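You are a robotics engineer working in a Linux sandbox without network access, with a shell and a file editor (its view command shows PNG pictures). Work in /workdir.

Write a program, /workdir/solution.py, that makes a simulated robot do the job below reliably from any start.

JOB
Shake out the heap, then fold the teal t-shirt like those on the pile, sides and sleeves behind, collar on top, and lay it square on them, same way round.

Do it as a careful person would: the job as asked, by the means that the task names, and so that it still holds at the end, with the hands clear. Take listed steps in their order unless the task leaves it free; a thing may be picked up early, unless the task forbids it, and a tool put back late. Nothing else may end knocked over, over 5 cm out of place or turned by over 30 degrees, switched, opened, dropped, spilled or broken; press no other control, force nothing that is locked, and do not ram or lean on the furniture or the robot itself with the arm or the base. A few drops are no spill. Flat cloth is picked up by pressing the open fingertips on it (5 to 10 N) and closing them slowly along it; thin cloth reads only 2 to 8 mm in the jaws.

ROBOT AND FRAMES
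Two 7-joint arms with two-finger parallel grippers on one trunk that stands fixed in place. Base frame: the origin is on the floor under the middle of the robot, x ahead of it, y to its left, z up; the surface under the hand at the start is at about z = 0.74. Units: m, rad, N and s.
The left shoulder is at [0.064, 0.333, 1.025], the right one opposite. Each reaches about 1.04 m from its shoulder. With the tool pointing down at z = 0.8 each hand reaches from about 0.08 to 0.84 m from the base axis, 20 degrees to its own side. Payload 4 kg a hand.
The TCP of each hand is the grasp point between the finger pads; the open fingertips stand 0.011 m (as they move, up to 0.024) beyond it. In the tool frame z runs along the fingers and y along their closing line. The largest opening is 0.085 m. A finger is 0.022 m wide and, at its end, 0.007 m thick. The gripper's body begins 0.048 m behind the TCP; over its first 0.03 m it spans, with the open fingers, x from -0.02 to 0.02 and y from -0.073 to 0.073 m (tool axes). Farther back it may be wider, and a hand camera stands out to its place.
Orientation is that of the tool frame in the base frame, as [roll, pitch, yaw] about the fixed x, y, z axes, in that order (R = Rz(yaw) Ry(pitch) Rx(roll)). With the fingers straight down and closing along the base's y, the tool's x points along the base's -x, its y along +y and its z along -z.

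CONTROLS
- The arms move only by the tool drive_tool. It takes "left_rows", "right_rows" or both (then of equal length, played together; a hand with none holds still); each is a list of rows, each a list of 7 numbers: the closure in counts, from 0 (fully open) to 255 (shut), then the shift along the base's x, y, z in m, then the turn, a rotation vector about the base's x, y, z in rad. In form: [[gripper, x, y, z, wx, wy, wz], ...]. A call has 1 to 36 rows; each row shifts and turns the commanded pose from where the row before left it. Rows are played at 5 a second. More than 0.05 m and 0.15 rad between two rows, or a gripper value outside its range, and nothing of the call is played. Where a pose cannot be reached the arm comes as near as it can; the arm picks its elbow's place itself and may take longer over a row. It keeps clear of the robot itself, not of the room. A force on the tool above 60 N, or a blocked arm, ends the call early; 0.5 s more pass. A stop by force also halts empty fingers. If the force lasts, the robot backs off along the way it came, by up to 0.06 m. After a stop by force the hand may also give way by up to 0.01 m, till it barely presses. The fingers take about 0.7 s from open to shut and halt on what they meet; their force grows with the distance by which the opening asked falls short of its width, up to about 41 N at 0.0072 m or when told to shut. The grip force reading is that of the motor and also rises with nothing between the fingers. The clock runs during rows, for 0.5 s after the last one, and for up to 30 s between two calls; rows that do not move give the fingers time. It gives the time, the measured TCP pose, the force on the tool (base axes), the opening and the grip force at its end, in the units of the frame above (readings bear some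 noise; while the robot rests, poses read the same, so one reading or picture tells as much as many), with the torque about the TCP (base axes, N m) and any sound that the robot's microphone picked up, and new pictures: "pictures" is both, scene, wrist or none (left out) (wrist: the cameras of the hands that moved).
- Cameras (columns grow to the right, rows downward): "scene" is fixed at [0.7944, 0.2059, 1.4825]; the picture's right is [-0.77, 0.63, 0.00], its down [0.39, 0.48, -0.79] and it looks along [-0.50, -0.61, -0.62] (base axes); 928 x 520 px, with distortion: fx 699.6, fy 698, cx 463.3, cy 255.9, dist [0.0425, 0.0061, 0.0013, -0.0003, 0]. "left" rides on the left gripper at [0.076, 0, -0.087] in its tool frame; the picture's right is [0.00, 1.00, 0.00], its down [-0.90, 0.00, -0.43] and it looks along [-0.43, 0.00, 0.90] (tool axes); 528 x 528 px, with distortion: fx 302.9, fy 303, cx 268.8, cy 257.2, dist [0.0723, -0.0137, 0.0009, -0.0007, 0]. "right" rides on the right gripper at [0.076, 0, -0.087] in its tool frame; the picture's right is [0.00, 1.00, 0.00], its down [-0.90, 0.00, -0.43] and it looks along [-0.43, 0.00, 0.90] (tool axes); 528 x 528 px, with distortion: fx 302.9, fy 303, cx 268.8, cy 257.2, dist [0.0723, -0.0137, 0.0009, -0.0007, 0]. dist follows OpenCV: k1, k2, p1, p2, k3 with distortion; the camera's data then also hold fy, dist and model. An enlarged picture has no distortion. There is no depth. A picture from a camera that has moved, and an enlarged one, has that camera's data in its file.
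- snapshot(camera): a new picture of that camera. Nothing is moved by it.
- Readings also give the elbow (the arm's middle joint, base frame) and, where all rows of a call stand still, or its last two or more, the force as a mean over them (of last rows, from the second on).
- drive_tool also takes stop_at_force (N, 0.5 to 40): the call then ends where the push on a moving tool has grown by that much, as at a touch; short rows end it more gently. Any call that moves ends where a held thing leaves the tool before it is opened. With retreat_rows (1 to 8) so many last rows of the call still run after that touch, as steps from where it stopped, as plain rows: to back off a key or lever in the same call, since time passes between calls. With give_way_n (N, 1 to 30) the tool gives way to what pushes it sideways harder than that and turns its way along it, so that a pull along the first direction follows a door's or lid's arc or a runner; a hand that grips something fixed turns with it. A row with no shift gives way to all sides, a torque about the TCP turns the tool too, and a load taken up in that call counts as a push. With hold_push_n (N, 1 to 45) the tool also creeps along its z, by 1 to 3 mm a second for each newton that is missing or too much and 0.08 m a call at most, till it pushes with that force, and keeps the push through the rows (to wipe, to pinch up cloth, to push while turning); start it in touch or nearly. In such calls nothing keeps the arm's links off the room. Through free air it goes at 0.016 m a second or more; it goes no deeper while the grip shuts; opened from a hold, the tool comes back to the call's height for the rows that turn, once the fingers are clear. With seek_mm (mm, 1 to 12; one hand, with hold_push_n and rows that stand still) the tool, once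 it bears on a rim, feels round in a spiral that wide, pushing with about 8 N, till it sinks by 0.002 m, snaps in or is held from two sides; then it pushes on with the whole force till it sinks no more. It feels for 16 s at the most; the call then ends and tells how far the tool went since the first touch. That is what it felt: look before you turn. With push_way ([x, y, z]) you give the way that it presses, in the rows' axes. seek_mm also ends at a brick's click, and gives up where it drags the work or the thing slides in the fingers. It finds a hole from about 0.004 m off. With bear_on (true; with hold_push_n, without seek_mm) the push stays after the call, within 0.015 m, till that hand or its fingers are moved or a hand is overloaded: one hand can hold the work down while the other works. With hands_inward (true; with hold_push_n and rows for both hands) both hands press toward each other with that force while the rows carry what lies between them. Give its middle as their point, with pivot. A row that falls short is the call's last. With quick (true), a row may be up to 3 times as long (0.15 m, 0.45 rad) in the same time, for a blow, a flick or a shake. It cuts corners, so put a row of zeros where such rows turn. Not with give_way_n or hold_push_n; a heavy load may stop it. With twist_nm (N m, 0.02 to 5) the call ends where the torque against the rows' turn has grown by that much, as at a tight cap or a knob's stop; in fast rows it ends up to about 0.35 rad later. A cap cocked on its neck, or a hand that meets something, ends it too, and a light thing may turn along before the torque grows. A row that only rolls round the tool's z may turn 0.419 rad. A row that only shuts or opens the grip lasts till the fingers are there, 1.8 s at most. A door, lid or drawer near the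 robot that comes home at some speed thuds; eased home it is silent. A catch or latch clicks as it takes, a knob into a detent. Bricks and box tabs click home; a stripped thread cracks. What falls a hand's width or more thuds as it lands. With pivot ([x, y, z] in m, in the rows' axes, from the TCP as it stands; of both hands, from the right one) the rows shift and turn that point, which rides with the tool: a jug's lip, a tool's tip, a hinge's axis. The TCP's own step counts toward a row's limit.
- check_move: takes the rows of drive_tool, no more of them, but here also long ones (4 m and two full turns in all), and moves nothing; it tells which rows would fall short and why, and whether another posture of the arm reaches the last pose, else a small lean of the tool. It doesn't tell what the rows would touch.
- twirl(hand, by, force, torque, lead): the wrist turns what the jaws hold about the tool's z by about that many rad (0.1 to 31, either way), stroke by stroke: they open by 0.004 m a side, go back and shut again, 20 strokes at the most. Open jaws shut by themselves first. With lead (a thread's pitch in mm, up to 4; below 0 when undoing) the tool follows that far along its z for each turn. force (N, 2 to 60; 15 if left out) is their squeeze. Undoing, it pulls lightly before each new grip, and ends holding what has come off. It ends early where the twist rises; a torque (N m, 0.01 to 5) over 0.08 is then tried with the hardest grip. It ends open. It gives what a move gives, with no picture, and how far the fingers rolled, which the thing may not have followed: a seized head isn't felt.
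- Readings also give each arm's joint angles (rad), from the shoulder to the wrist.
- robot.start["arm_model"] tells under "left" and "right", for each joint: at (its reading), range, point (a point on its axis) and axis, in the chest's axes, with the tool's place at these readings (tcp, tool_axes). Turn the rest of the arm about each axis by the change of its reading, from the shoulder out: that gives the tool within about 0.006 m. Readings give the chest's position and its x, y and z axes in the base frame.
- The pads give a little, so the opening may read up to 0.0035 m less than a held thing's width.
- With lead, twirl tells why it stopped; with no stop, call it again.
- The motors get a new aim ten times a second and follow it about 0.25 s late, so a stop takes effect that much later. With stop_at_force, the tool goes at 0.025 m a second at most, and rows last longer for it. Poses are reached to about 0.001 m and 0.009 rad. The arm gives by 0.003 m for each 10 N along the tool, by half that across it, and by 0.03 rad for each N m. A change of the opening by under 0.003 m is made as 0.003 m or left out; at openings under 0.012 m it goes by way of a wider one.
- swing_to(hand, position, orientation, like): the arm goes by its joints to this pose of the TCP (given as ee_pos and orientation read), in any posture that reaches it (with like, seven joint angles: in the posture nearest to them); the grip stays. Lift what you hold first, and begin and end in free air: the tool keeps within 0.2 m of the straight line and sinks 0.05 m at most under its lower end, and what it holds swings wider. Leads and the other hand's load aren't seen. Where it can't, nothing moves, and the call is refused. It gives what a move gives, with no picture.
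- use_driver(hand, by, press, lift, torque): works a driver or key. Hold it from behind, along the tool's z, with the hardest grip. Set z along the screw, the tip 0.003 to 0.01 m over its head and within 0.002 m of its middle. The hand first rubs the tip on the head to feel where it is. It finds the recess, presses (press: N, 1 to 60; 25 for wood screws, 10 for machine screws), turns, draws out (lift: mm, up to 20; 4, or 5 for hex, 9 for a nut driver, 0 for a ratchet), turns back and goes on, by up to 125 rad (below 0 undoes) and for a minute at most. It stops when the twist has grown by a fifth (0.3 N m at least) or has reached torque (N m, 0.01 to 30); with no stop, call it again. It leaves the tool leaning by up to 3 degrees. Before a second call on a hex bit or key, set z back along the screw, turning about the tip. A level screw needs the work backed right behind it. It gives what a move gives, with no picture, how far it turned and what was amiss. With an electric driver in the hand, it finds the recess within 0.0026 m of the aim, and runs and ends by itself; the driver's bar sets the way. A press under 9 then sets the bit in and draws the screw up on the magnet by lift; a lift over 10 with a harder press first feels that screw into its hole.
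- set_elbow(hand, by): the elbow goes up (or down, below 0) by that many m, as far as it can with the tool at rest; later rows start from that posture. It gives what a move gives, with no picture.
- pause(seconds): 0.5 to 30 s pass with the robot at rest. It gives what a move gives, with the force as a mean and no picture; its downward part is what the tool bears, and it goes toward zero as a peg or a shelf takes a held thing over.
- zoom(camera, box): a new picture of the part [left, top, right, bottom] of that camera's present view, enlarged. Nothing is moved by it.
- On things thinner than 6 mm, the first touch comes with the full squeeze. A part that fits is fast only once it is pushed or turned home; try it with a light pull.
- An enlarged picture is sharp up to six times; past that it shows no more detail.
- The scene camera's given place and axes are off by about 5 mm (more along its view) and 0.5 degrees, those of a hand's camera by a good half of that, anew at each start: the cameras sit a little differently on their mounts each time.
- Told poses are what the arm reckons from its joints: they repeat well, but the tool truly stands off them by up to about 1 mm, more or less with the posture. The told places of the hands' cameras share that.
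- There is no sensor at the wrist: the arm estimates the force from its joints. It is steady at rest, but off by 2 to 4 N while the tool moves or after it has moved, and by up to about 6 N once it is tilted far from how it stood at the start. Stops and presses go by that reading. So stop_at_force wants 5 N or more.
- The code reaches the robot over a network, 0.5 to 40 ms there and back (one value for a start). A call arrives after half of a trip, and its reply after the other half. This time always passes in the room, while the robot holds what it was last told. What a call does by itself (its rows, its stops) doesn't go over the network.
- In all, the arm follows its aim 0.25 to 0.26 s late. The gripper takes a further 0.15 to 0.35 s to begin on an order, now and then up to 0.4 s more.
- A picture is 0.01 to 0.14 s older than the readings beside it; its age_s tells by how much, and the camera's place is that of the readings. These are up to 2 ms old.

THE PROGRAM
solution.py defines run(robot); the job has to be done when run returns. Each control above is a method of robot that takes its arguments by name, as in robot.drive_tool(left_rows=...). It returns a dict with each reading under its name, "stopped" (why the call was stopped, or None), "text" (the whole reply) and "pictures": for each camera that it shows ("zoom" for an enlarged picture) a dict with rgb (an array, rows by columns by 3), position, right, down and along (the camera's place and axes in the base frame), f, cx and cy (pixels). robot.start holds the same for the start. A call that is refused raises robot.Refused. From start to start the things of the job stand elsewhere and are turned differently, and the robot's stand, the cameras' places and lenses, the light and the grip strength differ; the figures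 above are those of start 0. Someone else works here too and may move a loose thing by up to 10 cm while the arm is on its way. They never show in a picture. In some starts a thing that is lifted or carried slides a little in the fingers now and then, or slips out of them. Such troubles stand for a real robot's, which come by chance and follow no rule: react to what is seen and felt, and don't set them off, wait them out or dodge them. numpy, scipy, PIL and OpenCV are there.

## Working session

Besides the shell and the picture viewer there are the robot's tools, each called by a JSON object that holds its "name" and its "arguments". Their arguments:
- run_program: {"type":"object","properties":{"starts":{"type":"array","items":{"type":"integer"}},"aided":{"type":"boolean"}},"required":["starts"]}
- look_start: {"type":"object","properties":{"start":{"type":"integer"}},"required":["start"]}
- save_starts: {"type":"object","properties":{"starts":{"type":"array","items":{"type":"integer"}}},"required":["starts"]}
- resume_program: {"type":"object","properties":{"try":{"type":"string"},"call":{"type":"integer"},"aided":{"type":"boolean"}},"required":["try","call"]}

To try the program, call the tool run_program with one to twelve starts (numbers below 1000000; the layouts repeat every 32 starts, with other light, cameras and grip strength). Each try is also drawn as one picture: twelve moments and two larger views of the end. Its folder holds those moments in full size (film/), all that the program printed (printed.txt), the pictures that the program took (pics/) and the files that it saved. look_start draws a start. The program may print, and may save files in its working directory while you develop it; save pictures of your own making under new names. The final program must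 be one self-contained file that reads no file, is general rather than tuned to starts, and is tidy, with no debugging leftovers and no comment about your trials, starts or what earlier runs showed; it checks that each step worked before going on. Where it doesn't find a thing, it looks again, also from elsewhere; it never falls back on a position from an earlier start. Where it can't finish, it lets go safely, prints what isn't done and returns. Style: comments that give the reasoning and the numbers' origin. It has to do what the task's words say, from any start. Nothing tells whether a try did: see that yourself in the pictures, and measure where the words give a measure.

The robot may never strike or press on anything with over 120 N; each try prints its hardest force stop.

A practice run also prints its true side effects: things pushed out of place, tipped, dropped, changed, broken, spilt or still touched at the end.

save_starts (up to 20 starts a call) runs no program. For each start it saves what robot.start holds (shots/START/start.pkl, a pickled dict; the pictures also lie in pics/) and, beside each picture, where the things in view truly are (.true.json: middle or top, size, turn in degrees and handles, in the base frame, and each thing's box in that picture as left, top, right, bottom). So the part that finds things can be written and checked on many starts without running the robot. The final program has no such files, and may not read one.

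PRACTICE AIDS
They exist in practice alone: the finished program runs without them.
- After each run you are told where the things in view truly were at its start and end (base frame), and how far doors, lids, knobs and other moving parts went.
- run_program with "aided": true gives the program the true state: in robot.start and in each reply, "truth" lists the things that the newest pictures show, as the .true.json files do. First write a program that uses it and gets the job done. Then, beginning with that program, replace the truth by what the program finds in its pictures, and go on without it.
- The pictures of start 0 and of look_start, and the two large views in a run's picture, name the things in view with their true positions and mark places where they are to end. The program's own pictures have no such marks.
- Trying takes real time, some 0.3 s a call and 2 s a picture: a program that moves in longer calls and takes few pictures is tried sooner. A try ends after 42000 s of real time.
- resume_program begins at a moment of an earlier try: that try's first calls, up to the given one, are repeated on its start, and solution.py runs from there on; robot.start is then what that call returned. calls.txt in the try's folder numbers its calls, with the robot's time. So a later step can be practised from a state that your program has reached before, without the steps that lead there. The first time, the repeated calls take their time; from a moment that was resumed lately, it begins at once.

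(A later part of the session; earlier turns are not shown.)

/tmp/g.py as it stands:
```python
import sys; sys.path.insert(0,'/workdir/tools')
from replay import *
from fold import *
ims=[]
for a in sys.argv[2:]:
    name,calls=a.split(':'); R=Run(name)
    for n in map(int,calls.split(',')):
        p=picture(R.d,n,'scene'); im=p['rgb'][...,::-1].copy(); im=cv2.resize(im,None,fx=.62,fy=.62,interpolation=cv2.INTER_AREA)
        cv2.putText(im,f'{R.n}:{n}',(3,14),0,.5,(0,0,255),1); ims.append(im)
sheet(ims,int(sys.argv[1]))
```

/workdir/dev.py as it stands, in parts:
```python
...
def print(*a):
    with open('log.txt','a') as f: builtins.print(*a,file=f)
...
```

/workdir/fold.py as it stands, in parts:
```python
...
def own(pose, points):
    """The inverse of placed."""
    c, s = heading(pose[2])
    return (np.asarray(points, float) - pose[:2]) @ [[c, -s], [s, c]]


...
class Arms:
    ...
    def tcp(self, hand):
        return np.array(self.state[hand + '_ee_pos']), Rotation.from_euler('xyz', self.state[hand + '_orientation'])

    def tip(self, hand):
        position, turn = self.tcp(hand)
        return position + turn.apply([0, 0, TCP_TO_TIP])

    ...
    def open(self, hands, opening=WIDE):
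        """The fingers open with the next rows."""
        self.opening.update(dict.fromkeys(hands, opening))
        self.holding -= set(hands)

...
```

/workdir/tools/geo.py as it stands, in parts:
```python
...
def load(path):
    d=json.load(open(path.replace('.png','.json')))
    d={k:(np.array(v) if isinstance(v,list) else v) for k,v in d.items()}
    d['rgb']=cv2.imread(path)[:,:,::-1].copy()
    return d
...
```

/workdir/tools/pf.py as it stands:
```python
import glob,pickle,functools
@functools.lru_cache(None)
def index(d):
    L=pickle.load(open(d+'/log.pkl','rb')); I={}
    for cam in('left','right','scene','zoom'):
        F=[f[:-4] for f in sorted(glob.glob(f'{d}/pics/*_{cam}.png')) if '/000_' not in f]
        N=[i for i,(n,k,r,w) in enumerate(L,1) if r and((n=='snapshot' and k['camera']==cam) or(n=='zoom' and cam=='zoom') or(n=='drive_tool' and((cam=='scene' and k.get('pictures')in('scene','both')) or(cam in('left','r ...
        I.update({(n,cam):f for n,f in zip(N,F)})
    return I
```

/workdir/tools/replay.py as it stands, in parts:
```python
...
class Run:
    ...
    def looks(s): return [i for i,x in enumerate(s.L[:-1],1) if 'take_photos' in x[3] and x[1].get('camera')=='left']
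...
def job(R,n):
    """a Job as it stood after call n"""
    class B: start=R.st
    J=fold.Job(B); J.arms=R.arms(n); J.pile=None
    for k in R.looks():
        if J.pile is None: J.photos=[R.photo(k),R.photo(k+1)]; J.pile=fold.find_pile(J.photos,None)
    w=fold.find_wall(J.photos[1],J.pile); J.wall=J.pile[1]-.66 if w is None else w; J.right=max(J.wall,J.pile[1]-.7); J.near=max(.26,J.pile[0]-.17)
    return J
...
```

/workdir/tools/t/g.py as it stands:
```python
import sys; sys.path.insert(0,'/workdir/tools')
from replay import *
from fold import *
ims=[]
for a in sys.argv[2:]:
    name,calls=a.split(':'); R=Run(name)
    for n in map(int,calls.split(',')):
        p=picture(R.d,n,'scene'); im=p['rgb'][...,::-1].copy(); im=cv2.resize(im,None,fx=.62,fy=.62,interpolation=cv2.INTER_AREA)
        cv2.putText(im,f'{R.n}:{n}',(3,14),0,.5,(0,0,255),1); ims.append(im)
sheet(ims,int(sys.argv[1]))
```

```bash
cd /workdir/tools; cat > t/gf.py <<'E'
import sys,pickle,glob,numpy as np
for b in sys.argv[1:]:
  for d in sorted(glob.glob('/workdir/runs/'+b+'_*')):
    L=pickle.load(open(d+'/log.pkl','rb')); out=[]
    for i,(n,k,r,w) in enumerate(L,1):
        if r and n=='drive_tool' and 'shut' in w:
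            for h in('left','right'):
                if h+'_rows' in k:
                    nx=[x[2] for x in L[i:i+3] if x[2] and h+'_width' in x[2]]
                    out.append(f"{i}{h[0]}:"+'>'.join(f"{q[h+'_width']*1e3:.1f}/{q[h+'_gripper_force']:.0f}" for q in [r]+nx[:2]))
    print(d[-12:],'  '.join(out))
E
python t/gf.py 014 016 | cut -c1-700
```

```text
/014_start64 14r:8.0/30>8.0/28>7.5/29  24l:2.5/34>2.5/34>2.5/33  34r:5.3/6>2.5/34>2.5/34  51r:2.5/34>2.5/34>2.0/34  61l:4.5/10>3.5/9>3.5/8  76r:4.0/34>3.5/34>3.5/34  96r:4.0/34>3.5/34>3.5/34  106l:3.5/34>3.2/34>3.2/34  116r:6.5/11>4.5/34>4.5/33  134r:2.0/34>2.0/34>1.5/34  144l:4.7/6>4.0/3>2.5/33  161r:3.5/34>3.5/34>3.5/34  171l:3.2/5>2.7/4>2.7/4  185r:2.7/10>2.7/10>2.7/10
/014_start65 
/014_start66 
/014_start69 
/014_start74 14r:8.8/42>8.4/41>8.4/40  24l:6.7/16>4.0/45>4.0/44  34r:3.2/45>3.2/45>3.2/45  44l:4.4/11>4.0/9>4.0/9  58r:2.7/45>2.7/44>2.7/45  76l:2.7/45>2.7/45>2.7/45  76r:4.4/7>4.0/6>4.0/6  94l:3.6/5>2.1/45>2.1/44  94r:3.2/19>3.2/19>3.2/19  112l:3.6/16>3.6/15>3.2/15  112r:4.8/7>4.4/5>4.4/6  128l:6.3/26>6.3/25>6.3/25  128r:6.3/15>6.1/14>6.1/15
/014_start75 14r:7.1/30>7.1/30>6.9/29  24l:4.8/5>2.3/39>2.3/38  34r:4.8/5>4.8/4>4.4/4  48r:4.4/12>3.9/10>3.9/10  67l:2.8/8>2.3/8>2.3/8  67r:3.9/39>3.9/39>3.9/39  85l:5.3/7>4.8/5>4.8/4  85r:4.4/8>4.4/7>4.4/8  101l:6.4/19>6.4/18>6.0/19  101r:6.4/24>6.0/23>6.0/22
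/014_start80 
/014_start82 14r:6.7/25>6.7/25>6.4/25  24l:8.0/13>7.7/11>7.0/10  34r:3.5/32>3.5/31>3.5/32  48r:4.5/10>4.5/9>4.5/8  67r:4.5/6>4.5/6>4.5/6  77l:3.8/6>3.5/4>3.5/4  92r:4.8/6>4.8/5>4.8/5  111r:3.5/32>3.5/32>3.5/32  121l:6.4/21>6.1/20>6.1/19  136r:3.2/9>3.2/8>3.2/9  155r:3.8/10>3.8/10>3.8/10  165l:4.5/5>2.6/32>2.6/31
/014_start88 
/014_start91 14r:8.0/18>7.6/17>7.6/17  24l:8.4/9>6.9/6>0.0/20  35r:2.4/23>2.4/23>2.4/23  45l:6.0/10>5.2/24>5.2/24  55r:4.1/24>4.1/24>4.1/24  65l:3.6/24>3.6/24>3.6/24  79r:4.1/8>3.6/7>3.6/8  96l:4.3/24>4.1/24>4.1/24  96r:4.8/2>2.8/24>2.8/24  114l:6.0/6>4.8/4>4.8/4  114r:3.2/24>3.2/24>2.8/23  132r:5.2/6>4.3/5>4.3/4  142l:6.4/5>5.6/4>5.6/4  159r:3.2/4>3.2/4>3.2/4  170l:3.6/24>3.6/24>3.6/24  187r:4.1/2>2.4/24>2.4/24
/014_start92 
/014_start94 14r:8.3/30>8.3/29>8.0/29  24l:6.7/12>4.8/30>4.8/30  34r:4.0/30>4.0/30>4.0/29  44l:2.9/8>2.4/7>2.4/7  58r:4.0/6>3.2/3>3.2/3  77r:3.2/7>2.9/5>2.9/6  87l:4.8/6>4.5/5>4.5/4  105r:2.4/30>2.4/30>2.4/30  115l:3.5/5>3.2/3>3.2/3  130r:3.5/3>3.5/3>3.5/4  194l:4.5/8>3.5/5>3.2/5  194r:4.5/10>4.0/9>4.0/8  212r:4.8/9>4.5/8>4.5/8  222l:4.5/5
016_start103 14r:32.0/2>7.2/12>7.2/11  15r:7.2/12>7.2/11>6.8/11  25l:4.8/30>4.8/31>4.8/31  35r:3.2/31>3.2/31>2.8/30  49r:2.4/31>2.4/31>2.4/31  67l:0.8/1>0.8/0>0.8/0  67r:5.6/7>4.4/4>2.8/31  86r:6.0/11>5.2/31>4.8/31  96l:3.6/10>3.2/10>3.2/10  110r:2.0/30>2.0/31>2.0/31  128l:2.4/31>2.4/31  128r:4.0/4>4.0/5
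016_start105 20r:6.4/25>6.1/24>6.1/24  30l:4.8/30>4.5/30>4.5/30  40r:3.8/30>3.8/30>3.8/30  54r:3.5/8>3.5/7>3.5/7  72l:4.8/6>4.5/4>4.5/4  72r:4.5/8>3.8/8>3.8/7  88l:3.5/30>3.5/30>3.5/30  88r:8.0/13>6.7/10>6.7/9
016_start106 14r:39.2/1>9.2/28>8.9/28  15r:9.2/28>8.9/28>8.9/27  25l:6.3/9>4.8/28>4.8/28  36r:5.2/6>4.8/5>4.4/5  46l:3.3/7>3.3/6>3.3/7  64r:2.2/12>2.2/12>2.2/11  74l:4.1/4>4.1/3>4.1/3  92r:3.7/28>3.7/28>3.7/28  102l:3.0/27>2.2/28>2.2/28  119r:5.2/3>0.0/23>85.1/0  131r:3.7/28>3.7/28
016_start107 14r:8.1/12>7.6/11>7.3/10  24l:3.6/4>2.0/31>2.0/31  34r:4.8/5>3.9/4>2.5/31  48r:4.8/4>2.8/30>2.5/31  66l:4.5/7>3.9/5>3.9/5  66r:5.3/7>4.8/6>4.8/6  85r:4.5/31>3.9/31>3.9/31  95l:3.1/31>3.1/31>3.1/30  109r:4.5/3>2.8/31>2.5/31  127l:4.8/31>4.5/31>4.5/31  127r:4.5/31>4.5/31>3.9/31
016_start116 14r:24.5/2>9.2/32>9.2/33  15r:9.2/32>9.2/33>8.8/32  25l:6.7/10>6.0/8>2.5/33  35r:3.5/9>3.5/9>3.5/8  53r:2.5/5>0.8/0>0.8/0  65l:5.3/5>3.5/33>3.5/33  83r:5.3/6>4.7/5>4.7/5  93l:6.0/10>4.7/7>4.7/6  107r:3.2/14>3.2/14>3.2/14  126l:4.5/4  126r:3.5/33
016_start120 17r:25.2/3>9.2/21>8.8/22  18r:9.2/21>8.8/22>8.3/21  28l:6.0/5>2.7/22>2.4/22  38r:4.1/8>4.1/7>4.1/7  53r:4.4/5>3.2/3>3.2/4  72r:4.1/22>3.6/22>3.6/21  82l:4.1/22>4.1/21>3.6/22  100r:4.8/3>3.2/22>3.2/22  110l:3.6/22>3.2/22>3.2/21  124r:4.4/6>4.1/5>4.1/6
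016_start123 14r:16.4/2>6.4/18>6.4/17  15r:6.4/18>6.4/17>6.4/17  25l:4.3/34>4.3/34>4.1/34  35r:4.1/34>4.1/34>4.1/35  45l:3.6/5>2.4/34>2.4/34  55r:4.8/4>2.8/34>2.8/34  69r:4.1/8>4.1/7>4.1/7  88r:4.1/34>4.1/34>4.1/34  99l:3.6/10>3.6/10>3.6/10  113r:3.6/10>3.2/8>3.2/8
016_start127 20r:20.0/2>8.5/35>8.1/34  21r:8.5/35>8.1/34>8.1/33  31l:4.4/10>4.0/8>4.0/7  41r:3.2/8>2.9/7>2.9/6  59r:3.2/12>3.2/12>3.2/11  69l:4.0/5>4.0/5>4.0/5  87r:4.4/10>4.0/8>4.0/9  97l:2.9/43>2.9/42>2.9/43  112r:2.9/43>2.9/43>2.9/43  129l:4.4/8>3.2/5>3.2/5  129r:4.4/42>4.4/42>4.4/43
/016_start96 14r:20.8/1>6.7/17>6.4/16  15r:6.7/17>6.4/16>6.4/15  25l:3.2/33>3.2/33>2.9/33  35r:5.1/8>4.8/8>4.8/9  49r:3.5/6>3.2/6>3.2/6  67l:2.9/14>2.9/15>2.9/15  67r:3.8/7>3.5/6>3.2/5  85l:4.5/4>2.9/34>2.9/33  85r:3.5/33>3.5/32>3.5/33  102l:6.4/25>6.4/24>6.4/25  102r:6.4/25>6.4/24>6.4/24
/016_start97 14r:8.3/25>8.3/25>8.3/25  24l:3.8/6>3.8/6>1.9/29  34r:4.5/7>4.5/6>3.8/5  48r:3.2/8>3.2/8>3.2/9  66l:3.2/13>2.9/13>2.9/12  66r:3.8/8>3.8/7>3.8/7  84l:4.5/4>3.8/4>2.6/29  84r:3.5/29>3.5/29>3.5/28  100l:4.8/29>4.8/29>4.8/29  100r:7.0/12>6.7/11>6.7/10
/016_start98 14r:25.6/2>9.4/39>8.6/39  15r:9.4/39>8.6/39>8.6/39  25l:5.0/8>4.7/7>4.7/8  35r:4.0/15>3.6/14>3.6/13  45l:2.5/15>2.5/15>2.5/16  59r:3.6/6>2.2/40>2.2/39  77l:3.6/12>3.6/13>3.6/12  77r:4.3/6>4.0/5>4.0/4  96r:3.6/6>2.2/39>2.2/39  106l:2.2/38>2.2/39>1.4/39  120r:2.5/39>2.2/39>2.2/39
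/016_start99 14r:24.8/3>7.6/30>7.6/30  15r:7.6/30>7.6/30>7.3/30  25l:2.6/11>2.6/10>2.6/10  35r:4.0/7>4.0/7>4.0/6  49r:2.6/40>2.6/41>2.6/39  67l:3.6/10>3.3/9>3.3/9  67r:5.3/9>4.3/6>4.0/5  83l:7.3/28>6.9/27>6.9/27  83r:6.9/23>6.9/21>6.3/21
```

```bash
cd /workdir/tools; python - <<'E'
import pickle,numpy as np
L=pickle.load(open('/workdir/runs/016_start96/log.pkl','rb'))
for t in L[9][2]['truth']: print(t)
last=None
for i,(n,k,r,w) in enumerate(L,1):
    for t in (r or {}).get('truth',[]):
        if t['name']=='folded teal t-shirt':
            s=str({k:v for k,v in t.items() if k not in('box','boxes','name')})
            if s!=last: print(i,w[:40],s[:200])
            last=s
E
```

```text
{'name': 'teal t-shirt', 'centre': [0.63, -0.384, 0.786], 'corners': [[0.523, -0.295, 0.755], [0.562, -0.489, 0.745], [0.69, -0.496, 0.749], [0.705, -0.289, 0.808]], 'top_z': 0.881, 'own_corners': [[0.527, -0.354, 0.742], [0.56, -0.368, 0.741], [0.538, -0.436, 0.77], [0.537, -0.422, 0.744]], 'lies_open': 0.13, 'neck': [0.69, -0.399, 0.819]}
1 unpark<survey {'centre': [0.44, 0.113, 0.775], 'size': [0.286, 0.372, 0.02], 'yaw': -101.0, 'tilt': 0, 'foot_top_z': [0.766, 0.785]}
1 unpark<survey {'centre': [0.454, 0.104, 0.755], 'size': [0.286, 0.372, 0.02], 'yaw': -103.0, 'tilt': 0, 'foot_top_z': [0.742, 0.768]}
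11 move<grasp<work_on_table<step {'centre': [0.44, 0.113, 0.775], 'size': [0.286, 0.372, 0.02], 'yaw': -101.0, 'tilt': 0, 'foot_top_z': [0.766, 0.785]}
11 move<grasp<work_on_table<step {'centre': [0.454, 0.104, 0.755], 'size': [0.286, 0.372, 0.02], 'yaw': -103.0, 'tilt': 0, 'foot_top_z': [0.742, 0.768]}
12 photo<grasp<work_on_table<step {'centre': [0.44, 0.113, 0.775], 'size': [0.286, 0.372, 0.02], 'yaw': -101.0, 'tilt': 0, 'foot_top_z': [0.766, 0.785]}
12 photo<grasp<work_on_table<step {'centre': [0.454, 0.104, 0.755], 'size': [0.286, 0.372, 0.02], 'yaw': -103.0, 'tilt': 0, 'foot_top_z': [0.742, 0.768]}
13 move<grasp<work_on_table<step {'centre': [0.44, 0.113, 0.775], 'size': [0.286, 0.372, 0.02], 'yaw': -101.0, 'tilt': 0, 'foot_top_z': [0.766, 0.785]}
13 move<grasp<work_on_table<step {'centre': [0.454, 0.104, 0.755], 'size': [0.286, 0.372, 0.02], 'yaw': -103.0, 'tilt': 0, 'foot_top_z': [0.742, 0.768]}
14 close<shut<grasp<work_on_table<step {'centre': [0.44, 0.113, 0.775], 'size': [0.286, 0.372, 0.02], 'yaw': -101.0, 'tilt': 0, 'foot_top_z': [0.766, 0.785]}
14 close<shut<grasp<work_on_table<step {'centre': [0.454, 0.104, 0.755], 'size': [0.286, 0.372, 0.02], 'yaw': -103.0, 'tilt': 0, 'foot_top_z': [0.742, 0.768]}
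15 close<shut<grasp<work_on_table<step {'centre': [0.44, 0.113, 0.775], 'size': [0.286, 0.372, 0.02], 'yaw': -101.0, 'tilt': 0, 'foot_top_z': [0.766, 0.785]}
15 close<shut<grasp<work_on_table<step {'centre': [0.454, 0.104, 0.755], 'size': [0.286, 0.372, 0.02], 'yaw': -103.0, 'tilt': 0, 'foot_top_z': [0.742, 0.768]}
16 move<trail<shake_out {'centre': [0.44, 0.113, 0.775], 'size': [0.286, 0.372, 0.02], 'yaw': -101.0, 'tilt': 0, 'foot_top_z': [0.766, 0.785]}
16 move<trail<shake_out {'centre': [0.454, 0.104, 0.755], 'size': [0.286, 0.372, 0.02], 'yaw': -103.0, 'tilt': 0, 'foot_top_z': [0.742, 0.768]}
17 move<trail<shake_out {'centre': [0.44, 0.113, 0.775], 'size': [0.286, 0.372, 0.02], 'yaw': -101.0, 'tilt': 0, 'foot_top_z': [0.766, 0.785]}
17 move<trail<shake_out {'centre': [0.454, 0.104, 0.755], 'size': [0.286, 0.372, 0.02], 'yaw': -103.0, 'tilt': 0, 'foot_top_z': [0.742, 0.768]}
18 move<shake<trail<shake_out {'centre': [0.44, 0.113, 0.775], 'size': [0.286, 0.372, 0.02], 'yaw': -101.0, 'tilt': 0, 'foot_top_z': [0.766, 0.785]}
18 move<shake<trail<shake_out {'centre': [0.454, 0.104, 0.755], 'size': [0.286, 0.372, 0.02], 'yaw': -103.0, 'tilt': 0, 'foot_top_z': [0.742, 0.768]}
19 move<trail<shake_out {'centre': [0.44, 0.113, 0.775], 'size': [0.286, 0.372, 0.02], 'yaw': -101.0, 'tilt': 0, 'foot_top_z': [0.766, 0.785]}
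19 move<trail<shake_out {'centre': [0.454, 0.104, 0.755], 'size': [0.286, 0.372, 0.02], 'yaw': -103.0, 'tilt': 0, 'foot_top_z': [0.742, 0.768]}
20 move<trail<shake_out {'centre': [0.44, 0.113, 0.775], 'size': [0.286, 0.372, 0.02], 'yaw': -101.0, 'tilt': 0, 'foot_top_z': [0.766, 0.785]}
20 move<trail<shake_out {'centre': [0.454, 0.104, 0.755], 'size': [0.286, 0.372, 0.02], 'yaw': -103.0, 'tilt': 0, 'foot_top_z': [0.742, 0.768]}
21 photo<take_tip<trail<shake_out {'centre': [0.44, 0.113, 0.775], 'size': [0.286, 0.372, 0.02], 'yaw': -101.0, 'tilt': 0, 'foot_top_z': [0.766, 0.785]}
21 photo<take_tip<trail<shake_out {'centre': [0.454, 0.104, 0.755], 'size': [0.286, 0.372, 0.02], 'yaw': -103.0, 'tilt': 0, 'foot_top_z': [0.742, 0.768]}
22 move<pinch<pinch<take_tip<trail<shake_ou {'centre': [0.44, 0.113, 0.775], 'size': [0.286, 0.372, 0.02], 'yaw': -101.0, 'tilt': 0, 'foot_top_z': [0.766, 0.785]}
23 still<pinch<pinch<take_tip<trail<shake_o {'centre': [0.454, 0.104, 0.755], 'size': [0.286, 0.372, 0.02], 'yaw': -103.0, 'tilt': 0, 'foot_top_z': [0.742, 0.768]}
23 still<pinch<pinch<take_tip<trail<shake_o {'centre': [0.44, 0.113, 0.775], 'size': [0.286, 0.372, 0.02], 'yaw': -101.0, 'tilt': 0, 'foot_top_z': [0.766, 0.785]}
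24 close<pinch<pinch<take_tip<trail<shake_o {'centre': [0.454, 0.104, 0.755], 'size': [0.286, 0.372, 0.02], 'yaw': -103.0, 'tilt': 0, 'foot_top_z': [0.742, 0.768]}
24 close<pinch<pinch<take_tip<trail<shake_o {'centre': [0.44, 0.113, 0.775], 'size': [0.286, 0.372, 0.02], 'yaw': -101.0, 'tilt': 0, 'foot_top_z': [0.766, 0.785]}
25 close<shut<pinch<pinch<take_tip<trail<sh {'centre': [0.454, 0.104, 0.755], 'size': [0.286, 0.372, 0.02], 'yaw': -103.0, 'tilt': 0, 'foot_top_z': [0.742, 0.768]}
25 close<shut<pinch<pinch<take_tip<trail<sh {'centre': [0.44, 0.113, 0.775], 'size': [0.286, 0.372, 0.02], 'yaw': -101.0, 'tilt': 0, 'foot_top_z': [0.766, 0.785]}
30 move<trail<shake_out {'centre': [0.454, 0.104, 0.755], 'size': [0.286, 0.372, 0.02], 'yaw': -103.0, 'tilt': 0, 'foot_top_z': [0.742, 0.768]}
31 photo<take_tip<trail<shake_out {'centre': [0.44, 0.113, 0.775], 'size': [0.286, 0.372, 0.02], 'yaw': -101.0, 'tilt': 0, 'foot_top_z': [0.766, 0.785]}
31 photo<take_tip<trail<shake_out {'centre': [0.454, 0.104, 0.755], 'size': [0.286, 0.372, 0.02], 'yaw': -103.0, 'tilt': 0, 'foot_top_z': [0.742, 0.768]}
32 move<pinch<pinch<take_tip<trail<shake_ou {'centre': [0.44, 0.113, 0.775], 'size': [0.286, 0.372, 0.02], 'yaw': -101.0, 'tilt': 0, 'foot_top_z': [0.766, 0.785]}
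33 still<pinch<pinch<take_tip<trail<shake_o {'centre': [0.454, 0.104, 0.755], 'size': [0.286, 0.372, 0.02], 'yaw': -103.0, 'tilt': 0, 'foot_top_z': [0.742, 0.768]}
33 still<pinch<pinch<take_tip<trail<shake_o {'centre': [0.44, 0.113, 0.775], 'size': [0.286, 0.372, 0.02], 'yaw': -101.0, 'tilt': 0, 'foot_top_z': [0.766, 0.785]}
34 close<pinch<pinch<take_tip<trail<shake_o {'centre': [0.454, 0.104, 0.755], 'size': [0.286, 0.372, 0.02], 'yaw': -103.0, 'tilt': 0, 'foot_top_z': [0.742, 0.768]}
34 close<pinch<pinch<take_tip<trail<shake_o {'centre': [0.44, 0.113, 0.775], 'size': [0.286, 0.372, 0.02], 'yaw': -101.0, 'tilt': 0, 'foot_top_z': [0.766, 0.785]}
35 close<shut<pinch<pinch<take_tip<trail<sh {'centre': [0.454, 0.104, 0.755], 'size': [0.286, 0.372, 0.02], 'yaw': -103.0, 'tilt': 0, 'foot_top_z': [0.742, 0.768]}
35 close<shut<pinch<pinch<take_tip<trail<sh {'centre': [0.44, 0.113, 0.775], 'size': [0.286, 0.372, 0.02], 'yaw': -101.0, 'tilt': 0, 'foot_top_z': [0.766, 0.785]}
39 move<carry<lay<shake_out {'centre': [0.454, 0.104, 0.755], 'size': [0.286, 0.372, 0.02], 'yaw': -103.0, 'tilt': 0, 'foot_top_z': [0.742, 0.768]}
40 move<carry<lay<shake_out {'centre': [0.44, 0.113, 0.775], 'size': [0.286, 0.372, 0.02], 'yaw': -101.0, 'tilt': 0, 'foot_top_z': [0.766, 0.785]}
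40 move<carry<lay<shake_out {'centre': [0.454, 0.104, 0.755], 'size': [0.286, 0.372, 0.02], 'yaw': -103.0, 'tilt': 0, 'foot_top_z': [0.742, 0.768]}
41 still<release<take_sleeve<shake_out {'centre': [0.44, 0.113, 0.775], 'size': [0.286, 0.372, 0.02], 'yaw': -101.0, 'tilt': 0, 'foot_top_z': [0.766, 0.785]}
41 still<release<take_sleeve<shake_out {'centre': [0.454, 0.104, 0.755], 'size': [0.286, 0.372, 0.02], 'yaw': -103.0, 'tilt': 0, 'foot_top_z': [0.742, 0.768]}
42 move<release<take_sleeve<shake_out {'centre': [0.44, 0.113, 0.775], 'size': [0.286, 0.372, 0.02], 'yaw': -101.0, 'tilt': 0, 'foot_top_z': [0.766, 0.785]}
42 move<release<take_sleeve<shake_out {'centre': [0.454, 0.104, 0.755], 'size': [0.286, 0.372, 0.02], 'yaw': -103.0, 'tilt': 0, 'foot_top_z': [0.742, 0.768]}
43 move<take_sleeve<shake_out {'centre': [0.44, 0.113, 0.775], 'size': [0.286, 0.372, 0.02], 'yaw': -101.0, 'tilt': 0, 'foot_top_z': [0.766, 0.785]}
43 move<take_sleeve<shake_out {'centre': [0.454, 0.104, 0.755], 'size': [0.286, 0.372, 0.02], 'yaw': -103.0, 'tilt': 0, 'foot_top_z': [0.742, 0.768]}
44 photo<take_sleeve<shake_out {'centre': [0.44, 0.113, 0.775], 'size': [0.286, 0.372, 0.02], 'yaw': -101.0, 'tilt': 0, 'foot_top_z': [0.766, 0.785]}
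44 photo<take_sleeve<shake_out {'centre': [0.454, 0.104, 0.755], 'size': [0.286, 0.372, 0.02], 'yaw': -103.0, 'tilt': 0, 'foot_top_z': [0.742, 0.768]}
45 photo<take_tip<take_sleeve<shake_out {'centre': [0.44, 0.113, 0.775], 'size': [0.286, 0.372, 0.02], 'yaw': -101.0, 'tilt': 0, 'foot_top_z': [0.766, 0.785]}
45 photo<take_tip<take_sleeve<shake_out {'centre': [0.454, 0.104, 0.755], 'size': [0.286, 0.372, 0.02], 'yaw': -103.0, 'tilt': 0, 'foot_top_z': [0.742, 0.768]}
46 move<pinch<pinch<take_tip<take_sleeve<sh {'centre': [0.44, 0.113, 0.775], 'size': [0.286, 0.372, 0.02], 'yaw': -101.0, 'tilt': 0, 'foot_top_z': [0.766, 0.785]}
46 move<pinch<pinch<take_tip<take_sleeve<sh {'centre': [0.454, 0.104, 0.755], 'size': [0.286, 0.372, 0.02], 'yaw': -103.0, 'tilt': 0, 'foot_top_z': [0.742, 0.768]}
47 still<pinch<pinch<take_tip<take_sleeve<s {'centre': [0.44, 0.113, 0.775], 'size': [0.286, 0.372, 0.02], 'yaw': -101.0, 'tilt': 0, 'foot_top_z': [0.766, 0.785]}
47 still<pinch<pinch<take_tip<take_sleeve<s {'centre': [0.454, 0.104, 0.755], 'size': [0.286, 0.372, 0.02], 'yaw': -103.0, 'tilt': 0, 'foot_top_z': [0.742, 0.768]}
48 close<pinch<pinch<take_tip<take_sleeve<s {'centre': [0.44, 0.113, 0.775], 'size': [0.286, 0.372, 0.02], 'yaw': -101.0, 'tilt': 0, 'foot_top_z': [0.766, 0.785]}
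48 close<pinch<pinch<take_tip<take_sleeve<s {'centre': [0.454, 0.104, 0.755], 'size': [0.286, 0.372, 0.02], 'yaw': -103.0, 'tilt': 0, 'foot_top_z': [0.742, 0.768]}
49 close<shut<pinch<pinch<take_tip<take_sle {'centre': [0.44, 0.113, 0.775], 'size': [0.286, 0.372, 0.02], 'yaw': -101.0, 'tilt': 0, 'foot_top_z': [0.766, 0.785]}
49 close<shut<pinch<pinch<take_tip<take_sle {'centre': [0.454, 0.104, 0.755], 'size': [0.286, 0.372, 0.02], 'yaw': -103.0, 'tilt': 0, 'foot_top_z': [0.742, 0.768]}
50 move<lay<lay_flat<shake_out {'centre': [0.44, 0.113, 0.775], 'size': [0.286, 0.372, 0.02], 'yaw': -101.0, 'tilt': 0, 'foot_top_z': [0.766, 0.785]}
50 move<lay<lay_flat<shake_out {'centre': [0.454, 0.104, 0.755], 'size': [0.286, 0.372, 0.02], 'yaw': -103.0, 'tilt': 0, 'foot_top_z': [0.742, 0.768]}
54 move<carry<lay<lay_flat<shake_out {'centre': [0.44, 0.113, 0.775], 'size': [0.286, 0.372, 0.02], 'yaw': -101.0, 'tilt': 0, 'foot_top_z': [0.766, 0.785]}
54 move<carry<lay<lay_flat<shake_out {'centre': [0.454, 0.104, 0.755], 'size': [0.286, 0.372, 0.02], 'yaw': -103.0, 'tilt': 0, 'foot_top_z': [0.742, 0.768]}
55 move<carry<lay<lay_flat<shake_out {'centre': [0.44, 0.113, 0.775], 'size': [0.286, 0.372, 0.02], 'yaw': -101.0, 'tilt': 0, 'foot_top_z': [0.766, 0.785]}
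55 move<carry<lay<lay_flat<shake_out {'centre': [0.454, 0.104, 0.755], 'size': [0.286, 0.372, 0.02], 'yaw': -103.0, 'tilt': 0, 'foot_top_z': [0.742, 0.768]}
56 still<release<lay_flat<shake_out {'centre': [0.44, 0.113, 0.775], 'size': [0.286, 0.372, 0.02], 'yaw': -101.0, 'tilt': 0, 'foot_top_z': [0.766, 0.785]}
56 still<release<lay_flat<shake_out {'centre': [0.454, 0.104, 0.755], 'size': [0.286, 0.372, 0.02], 'yaw': -103.0, 'tilt': 0, 'foot_top_z': [0.742, 0.768]}
57 move<release<lay_flat<shake_out {'centre': [0.44, 0.113, 0.775], 'size': [0.286, 0.372, 0.02], 'yaw': -101.0, 'tilt': 0, 'foot_top_z': [0.766, 0.785]}
57 move<release<lay_flat<shake_out {'centre': [0.454, 0.104, 0.755], 'size': [0.286, 0.372, 0.02], 'yaw': -103.0, 'tilt': 0, 'foot_top_z': [0.742, 0.768]}
58 move<look<step {'centre': [0.44, 0.113, 0.775], 'size': [0.286, 0.372, 0.02], 'yaw': -101.0, 'tilt': 0, 'foot_top_z': [0.766, 0.785]}
58 move<look<step {'centre': [0.454, 0.104, 0.755], 'size': [0.286, 0.372, 0.02], 'yaw': -103.0, 'tilt': 0, 'foot_top_z': [0.742, 0.768]}
63 move<pinch<pinch<lay_again<work_on_table {'centre': [0.44, 0.113, 0.775], 'size': [0.286, 0.372, 0.02], 'yaw': -101.0, 'tilt': 0, 'foot_top_z': [0.766, 0.785]}
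63 move<pinch<pinch<lay_again<work_on_table {'centre': [0.454, 0.104, 0.755], 'size': [0.286, 0.372, 0.02], 'yaw': -103.0, 'tilt': 0, 'foot_top_z': [0.742, 0.768]}
64 pinch<pinch<lay_again<work_on_table<step {'centre': [0.44, 0.113, 0.775], 'size': [0.286, 0.372, 0.02], 'yaw': -101.0, 'tilt': 0, 'foot_top_z': [0.766, 0.785]}
65 still<pinch<pinch<lay_again<work_on_tabl {'centre': [0.454, 0.104, 0.755], 'size': [0.286, 0.372, 0.02], 'yaw': -103.0, 'tilt': 0, 'foot_top_z': [0.742, 0.768]}
65 still<pinch<pinch<lay_again<work_on_tabl {'centre': [0.44, 0.113, 0.775], 'size': [0.286, 0.372, 0.02], 'yaw': -101.0, 'tilt': 0, 'foot_top_z': [0.766, 0.785]}
66 close<pinch<pinch<lay_again<work_on_tabl {'centre': [0.454, 0.104, 0.755], 'size': [0.286, 0.372, 0.02], 'yaw': -103.0, 'tilt': 0, 'foot_top_z': [0.742, 0.768]}
66 close<pinch<pinch<lay_again<work_on_tabl {'centre': [0.44, 0.113, 0.775], 'size': [0.286, 0.372, 0.02], 'yaw': -101.0, 'tilt': 0, 'foot_top_z': [0.766, 0.785]}
67 close<shut<pinch<pinch<lay_again<work_on {'centre': [0.454, 0.104, 0.755], 'size': [0.286, 0.372, 0.02], 'yaw': -103.0, 'tilt': 0, 'foot_top_z': [0.742, 0.768]}
67 close<shut<pinch<pinch<lay_again<work_on {'centre': [0.44, 0.113, 0.775], 'size': [0.286, 0.372, 0.02], 'yaw': -101.0, 'tilt': 0, 'foot_top_z': [0.766, 0.785]}
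68 move<lay<lay_flat<lay_again<work_on_tabl {'centre': [0.454, 0.104, 0.755], 'size': [0.286, 0.372, 0.02], 'yaw': -103.0, 'tilt': 0, 'foot_top_z': [0.742, 0.768]}
72 move<carry<lay<lay_flat<lay_again<work_o {'centre': [0.44, 0.113, 0.775], 'size': [0.286, 0.372, 0.02], 'yaw': -101.0, 'tilt': 0, 'foot_top_z': [0.766, 0.785]}
73 move<carry<lay<lay_flat<lay_again<work_o {'centre': [0.454, 0.104, 0.755], 'size': [0.286, 0.372, 0.02], 'yaw': -103.0, 'tilt': 0, 'foot_top_z': [0.742, 0.768]}
74 still<release<lay_flat<lay_again<work_on {'centre': [0.44, 0.113, 0.775], 'size': [0.286, 0.372, 0.02], 'yaw': -101.0, 'tilt': 0, 'foot_top_z': [0.766, 0.785]}
74 still<release<lay_flat<lay_again<work_on {'centre': [0.454, 0.104, 0.755], 'size': [0.286, 0.372, 0.02], 'yaw': -103.0, 'tilt': 0, 'foot_top_z': [0.742, 0.768]}
75 move<release<lay_flat<lay_again<work_on_ {'centre': [0.44, 0.113, 0.775], 'size': [0.286, 0.372, 0.02], 'yaw': -101.0, 'tilt': 0, 'foot_top_z': [0.766, 0.785]}
75 move<release<lay_flat<lay_again<work_on_ {'centre': [0.454, 0.104, 0.755], 'size': [0.286, 0.372, 0.02], 'yaw': -103.0, 'tilt': 0, 'foot_top_z': [0.742, 0.768]}
76 move<look<step {'centre': [0.44, 0.113, 0.775], 'size': [0.286, 0.372, 0.02], 'yaw': -101.0, 'tilt': 0, 'foot_top_z': [0.766, 0.785]}
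76 move<look<step {'centre': [0.454, 0.104, 0.755], 'size': [0.286, 0.372, 0.02], 'yaw': -103.0, 'tilt': 0, 'foot_top_z': [0.742, 0.768]}
82 move<pinch<pinch<fold_across<work_on_tab {'centre': [0.44, 0.113, 0.775], 'size': [0.286, 0.372, 0.02], 'yaw': -101.0, 'tilt': 0, 'foot_top_z': [0.766, 0.785]}
83 still<pinch<pinch<fold_across<work_on_ta {'centre': [0.454, 0.104, 0.755], 'size': [0.286, 0.372, 0.02], 'yaw': -103.0, 'tilt': 0, 'foot_top_z': [0.742, 0.768]}
83 still<pinch<pinch<fold_across<work_on_ta {'centre': [0.44, 0.113, 0.775], 'size': [0.286, 0.372, 0.02], 'yaw': -101.0, 'tilt': 0, 'foot_top_z': [0.766, 0.785]}
84 close<pinch<pinch<fold_across<work_on_ta {'centre': [0.454, 0.104, 0.755], 'size': [0.286, 0.372, 0.02], 'yaw': -103.0, 'tilt': 0, 'foot_top_z': [0.742, 0.768]}
84 close<pinch<pinch<fold_across<work_on_ta {'centre': [0.44, 0.113, 0.775], 'size': [0.286, 0.372, 0.02], 'yaw': -101.0, 'tilt': 0, 'foot_top_z': [0.766, 0.785]}
85 close<shut<pinch<pinch<fold_across<work_ {'centre': [0.454, 0.104, 0.755], 'size': [0.286, 0.372, 0.02], 'yaw': -103.0, 'tilt': 0, 'foot_top_z': [0.742, 0.768]}
85 close<shut<pinch<pinch<fold_across<work_ {'centre': [0.44, 0.113, 0.775], 'size': [0.286, 0.372, 0.02], 'yaw': -101.0, 'tilt': 0, 'foot_top_z': [0.766, 0.785]}
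89 move<carry<fold_across<work_on_table<ste {'centre': [0.454, 0.104, 0.755], 'size': [0.286, 0.372, 0.02], 'yaw': -103.0, 'tilt': 0, 'foot_top_z': [0.742, 0.768]}
90 move<carry<fold_across<work_on_table<ste {'centre': [0.421, 0.124, 0.775], 'size': [0.286, 0.372, 0.02], 'yaw': -103.0, 'tilt': 0, 'foot_top_z': [0.766, 0.785]}
90 move<carry<fold_across<work_on_table<ste {'centre': [0.454, 0.104, 0.755], 'size': [0.286, 0.372, 0.02], 'yaw': -103.0, 'tilt': 0, 'foot_top_z': [0.742, 0.768]}
91 still<release<fold_across<work_on_table< {'centre': [0.421, 0.124, 0.775], 'size': [0.286, 0.372, 0.02], 'yaw': -103.0, 'tilt': 0, 'foot_top_z': [0.766, 0.785]}
91 still<release<fold_across<work_on_table< {'centre': [0.454, 0.104, 0.755], 'size': [0.286, 0.372, 0.02], 'yaw': -103.0, 'tilt': 0, 'foot_top_z': [0.742, 0.768]}
92 move<release<fold_across<work_on_table<s {'centre': [0.421, 0.124, 0.775], 'size': [0.286, 0.372, 0.02], 'yaw': -103.0, 'tilt': 0, 'foot_top_z': [0.766, 0.785]}
92 move<release<fold_across<work_on_table<s {'centre': [0.454, 0.104, 0.755], 'size': [0.286, 0.372, 0.02], 'yaw': -103.0, 'tilt': 0, 'foot_top_z': [0.742, 0.768]}
93 move<look<step {'centre': [0.421, 0.124, 0.775], 'size': [0.286, 0.372, 0.02], 'yaw': -103.0, 'tilt': 0, 'foot_top_z': [0.766, 0.785]}
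93 move<look<step {'centre': [0.454, 0.104, 0.755], 'size': [0.286, 0.372, 0.02], 'yaw': -103.0, 'tilt': 0, 'foot_top_z': [0.742, 0.768]}
98 move<pinch<pinch<fold_onto_pile<work_on_ {'centre': [0.421, 0.124, 0.775], 'size': [0.286, 0.372, 0.02], 'yaw': -103.0, 'tilt': 0, 'foot_top_z': [0.766, 0.785]}
99 still<pinch<pinch<fold_onto_pile<work_on {'centre': [0.454, 0.104, 0.755], 'size': [0.286, 0.372, 0.02], 'yaw': -103.0, 'tilt': 0, 'foot_top_z': [0.742, 0.768]}
99 still<pinch<pinch<fold_onto_pile<work_on {'centre': [0.421, 0.124, 0.775], 'size': [0.286, 0.372, 0.02], 'yaw': -103.0, 'tilt': 0, 'foot_top_z': [0.766, 0.785]}
100 still<pinch<pinch<fold_onto_pile<work_on {'centre': [0.454, 0.104, 0.755], 'size': [0.286, 0.372, 0.02], 'yaw': -103.0, 'tilt': 0, 'foot_top_z': [0.742, 0.768]}
100 still<pinch<pinch<fold_onto_pile<work_on {'centre': [0.421, 0.124, 0.775], 'size': [0.286, 0.372, 0.02], 'yaw': -103.0, 'tilt': 0, 'foot_top_z': [0.766, 0.785]}
101 close<pinch<pinch<fold_onto_pile<work_on {'centre': [0.454, 0.104, 0.755], 'size': [0.286, 0.372, 0.02], 'yaw': -103.0, 'tilt': 0, 'foot_top_z': [0.742, 0.768]}
101 close<pinch<pinch<fold_onto_pile<work_on {'centre': [0.421, 0.124, 0.775], 'size': [0.286, 0.372, 0.02], 'yaw': -103.0, 'tilt': 0, 'foot_top_z': [0.766, 0.785]}
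102 close<shut<pinch<pinch<fold_onto_pile<wo {'centre': [0.454, 0.104, 0.755], 'size': [0.286, 0.372, 0.02], 'yaw': -103.0, 'tilt': 0, 'foot_top_z': [0.742, 0.768]}
102 close<shut<pinch<pinch<fold_onto_pile<wo {'centre': [0.421, 0.124, 0.775], 'size': [0.286, 0.372, 0.02], 'yaw': -103.0, 'tilt': 0, 'foot_top_z': [0.766, 0.785]}
103 move<follow<fold_onto_pile<work_on_table {'centre': [0.454, 0.104, 0.755], 'size': [0.286, 0.372, 0.02], 'yaw': -103.0, 'tilt': 0, 'foot_top_z': [0.742, 0.768]}
106 move<follow<fold_onto_pile<work_on_table {'centre': [0.421, 0.124, 0.775], 'size': [0.286, 0.372, 0.02], 'yaw': -103.0, 'tilt': 0, 'foot_top_z': [0.766, 0.785]}
106 move<follow<fold_onto_pile<work_on_table {'centre': [0.454, 0.104, 0.755], 'size': [0.286, 0.372, 0.02], 'yaw': -103.0, 'tilt': 0, 'foot_top_z': [0.742, 0.768]}
107 move<follow<fold_onto_pile<work_on_table {'centre': [0.421, 0.124, 0.775], 'size': [0.286, 0.372, 0.02], 'yaw': -103.0, 'tilt': 0, 'foot_top_z': [0.766, 0.785]}
108 still<release<fold_onto_pile<work_on_tab {'centre': [0.454, 0.104, 0.755], 'size': [0.286, 0.372, 0.02], 'yaw': -103.0, 'tilt': 0, 'foot_top_z': [0.742, 0.768]}
108 still<release<fold_onto_pile<work_on_tab {'centre': [0.421, 0.124, 0.775], 'size': [0.286, 0.372, 0.02], 'yaw': -103.0, 'tilt': 0, 'foot_top_z': [0.766, 0.785]}
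109 move<release<fold_onto_pile<work_on_tabl {'centre': [0.454, 0.104, 0.755], 'size': [0.286, 0.372, 0.02], 'yaw': -103.0, 'tilt': 0, 'foot_top_z': [0.742, 0.768]}
110 move<look<step {'centre': [0.421, 0.124, 0.775], 'size': [0.286, 0.372, 0.02], 'yaw': -103.0, 'tilt': 0, 'foot_top_z': [0.766, 0.785]}
110 move<look<step {'centre': [0.454, 0.104, 0.755], 'size': [0.286, 0.372, 0.02], 'yaw': -103.0, 'tilt': 0, 'foot_top_z': [0.742, 0.768]}
116 move<step {'centre': [0.421, 0.124, 0.775], 'size': [0.286, 0.372, 0.02], 'yaw': -103.0, 'tilt': 0, 'foot_top_z': [0.766, 0.785]}
116 move<step {'centre': [0.454, 0.104, 0.755], 'size': [0.286, 0.372, 0.02], 'yaw': -103.0, 'tilt': 0, 'foot_top_z': [0.742, 0.768]}
117 photo<step {'centre': [0.421, 0.124, 0.775], 'size': [0.286, 0.372, 0.02], 'yaw': -103.0, 'tilt': 0, 'foot_top_z': [0.766, 0.785]}
117 photo<step {'centre': [0.454, 0.104, 0.755], 'size': [0.286, 0.372, 0.02], 'yaw': -103.0, 'tilt': 0, 'foot_top_z': [0.742, 0.768]}
118 move<step {'centre': [0.421, 0.124, 0.775], 'size': [0.286, 0.372, 0.02], 'yaw': -103.0, 'tilt': 0, 'foot_top_z': [0.766, 0.785]}
118 move<step {'centre': [0.454, 0.104, 0.755], 'size': [0.286, 0.372, 0.02], 'yaw': -103.0, 'tilt': 0, 'foot_top_z': [0.742, 0.768]}
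119 photo<step {'centre': [0.421, 0.124, 0.775], 'size': [0.286, 0.372, 0.02], 'yaw': -103.0, 'tilt': 0, 'foot_top_z': [0.766, 0.785]}
119 photo<step {'centre': [0.454, 0.104, 0.755], 'size': [0.286, 0.372, 0.02], 'yaw': -103.0, 'tilt': 0, 'foot_top_z': [0.742, 0.768]}
120 move<step {'centre': [0.421, 0.124, 0.775], 'size': [0.286, 0.372, 0.02], 'yaw': -103.0, 'tilt': 0, 'foot_top_z': [0.766, 0.785]}
121 photo<step {'centre': [0.454, 0.104, 0.755], 'size': [0.286, 0.372, 0.02], 'yaw': -103.0, 'tilt': 0, 'foot_top_z': [0.742, 0.768]}
121 photo<step {'centre': [0.421, 0.124, 0.775], 'size': [0.286, 0.372, 0.02], 'yaw': -103.0, 'tilt': 0, 'foot_top_z': [0.766, 0.785]}
122 move<step {'centre': [0.454, 0.104, 0.755], 'size': [0.286, 0.372, 0.02], 'yaw': -103.0, 'tilt': 0, 'foot_top_z': [0.742, 0.768]}
122 move<step {'centre': [0.421, 0.124, 0.775], 'size': [0.286, 0.372, 0.02], 'yaw': -103.0, 'tilt': 0, 'foot_top_z': [0.766, 0.785]}
123 photo<step {'centre': [0.454, 0.104, 0.755], 'size': [0.286, 0.372, 0.02], 'yaw': -103.0, 'tilt': 0, 'foot_top_z': [0.742, 0.768]}
123 photo<step {'centre': [0.421, 0.124, 0.775], 'size': [0.286, 0.372, 0.02], 'yaw': -103.0, 'tilt': 0, 'foot_top_z': [0.766, 0.785]}
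```

```bash
cd /workdir/tools; cat > t/pm.py <<'E'
import sys,pickle,glob,numpy as np
for b in sys.argv[1:]:
  for d in sorted(glob.glob('/workdir/runs/'+b+'_*')):
    L=pickle.load(open(d+'/log.pkl','rb')); last={}; out=[]
    for i,(n,k,r,w) in enumerate(L,1):
        for t in (r or {}).get('truth',[]):
            if t['name']=='teal t-shirt' or 'centre' not in t: continue
            p=np.array(t['centre'],float); key=t['name'][:6]+('U' if p[2]>.766 else 'L')*('fold' in t['name'])
            if key in last and np.linalg.norm(p-last[key])>.003: out.append(f"{i} {w[:30]} {key} {(p-last[key]).round(3)}")
            if key not in last or np.linalg.norm(p-last[key])>.003: last[key]=p
    if out: print(d[-12:],*out[:6],sep='\n    ')
E
python t/pm.py 016 014 013 012 011 | cut -c1-120 | head -50
cat > t/cf.py <<'E'
import sys; sys.path.insert(0,'/workdir/tools')
from replay import *
from fold import *
for a in sys.argv[1:]:
    R=Run(a)
    for i,x in enumerate(R.L,1):
        if x[2] and 'carry<fold_across' in x[3] and 'release' in R.L[min(i,len(R.L)-1)][3]:
            J=job(R,i); A=J.arms
            print(a[-8:],i,'l own',own(J.pile,A.tip('left')[:2]).round(3),'z %.3f'%A.tip('left')[2],'tilt %.0f'%np.degrees(np.arccos(-A.tcp('left')[1].apply([0,0,1])[2])),'F',np.round(R.L[i-2][2]['left_contact_force'],1),np.round(A.state['left_contact_force'],1),'w %.1f'%(1e3*A.state['left_width']))
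E
python t/cf.py 016_start96 016_start97 016_start99 016_start105 014_start74 014_start75 014_start91
```

```text
/016_start96
    90 move<carry<fold_across<work_on foldedU [-0.019  0.011  0.   ]
/014_start94
    154 move<look<step foldedU [-0.001  0.005  0.   ]
/011_start16
    75 move<grasp_heap<step foldedU [-0.008  0.003  0.   ]
_start96 90 l own [ 0.084 -0.026] z 0.805 tilt 0 F [ 0.3 -0.6  0.8] [ 1.5 -1.5  0.7] w 2.9
_start97 89 l own [ 0.077 -0.036] z 0.804 tilt 0 F [-0.7  0.7 -2. ] [ 0.1 -1.8 -0.1] w 2.6
_start99 72 l own [ 0.099 -0.029] z 0.804 tilt 0 F [ 2.1 -1.1 -0.2] [ 1.4 -2.1  1.7] w 3.3
start105 77 l own [ 0.086 -0.049] z 0.804 tilt 0 F [ 0.3 -1.8 -1.9] [ 1.  -2.2 -0.9] w 4.5
_start74 117 l own [ 0.008 -0.027] z 0.804 tilt 0 F [-0.8  0.8 -2.6] [-0.1  0.6 -1.7] w 3.2
_start75 90 l own [ 0.088 -0.038] z 0.804 tilt 0 F [-1.   0.2 -0.8] [ 1.6 -1.2  0.1] w 4.8
_start91 119 l own [ 0.11  -0.056] z 0.804 tilt 0 F [-1.2 -4.3  1. ] [-1.2 -0.4  1. ] w 4.8
```

```bash
cd /workdir/tools; python t/g.py 3 016_start96:88,89,90 016_start99:71,72,73
```

```text
(no output)
```

View /workdir/v/a.png

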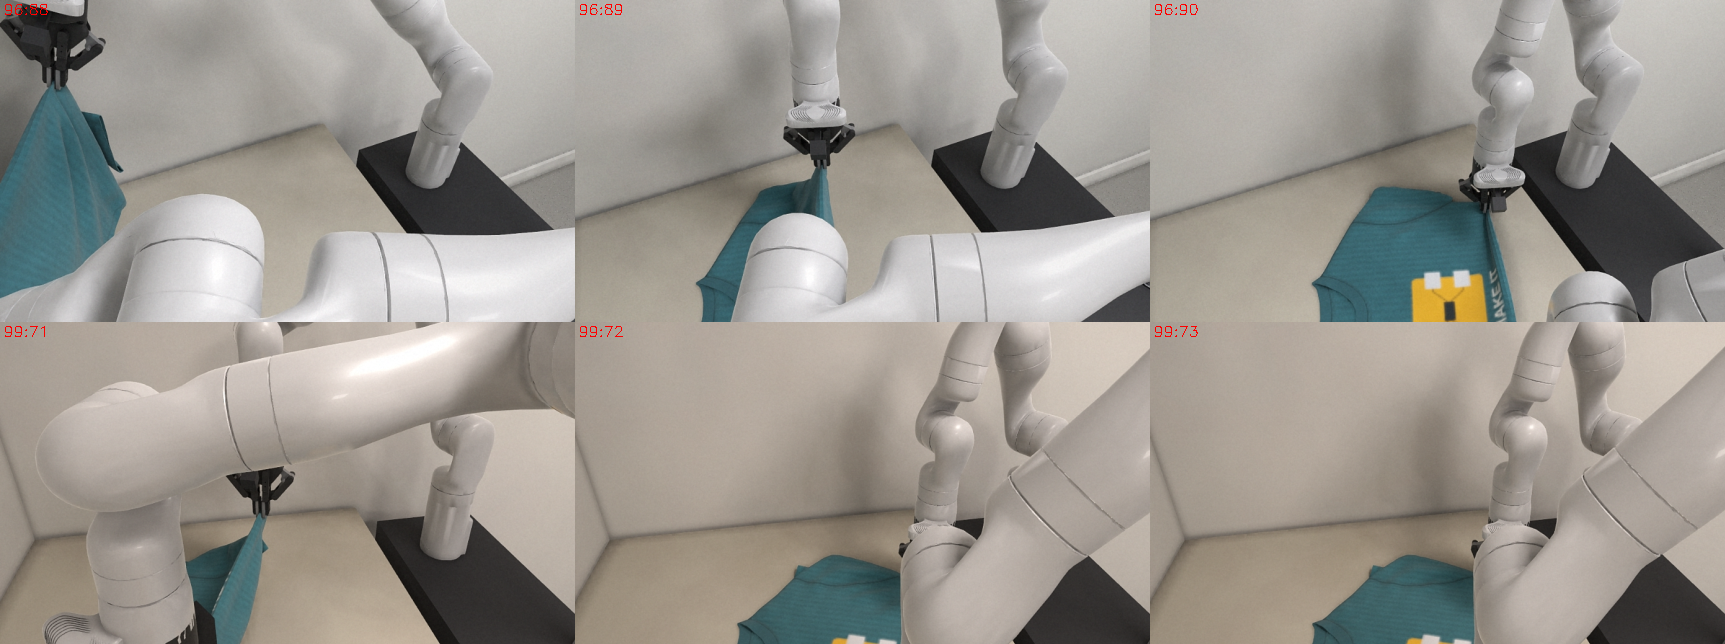

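```bash
cd /workdir/tools; python t/h.py 3 h 016_start96:96 016_start97:95 016_start99:78 016_start105:83 014_start74:123 014_start75:96 2>&1 | tail -3; python - <<'E'
import sys; sys.path.insert(0,'/workdir/tools')
from replay import *
for a in ('014_start74','014_start75','014_start91'): print(a,Run(a).looks())
E
```

```text
014_start74 [4, 9, 70, 88, 106, 123, 139]
014_start75 [4, 9, 60, 79, 96, 112]
014_start91 [4, 9, 30, 91, 108, 125]
```

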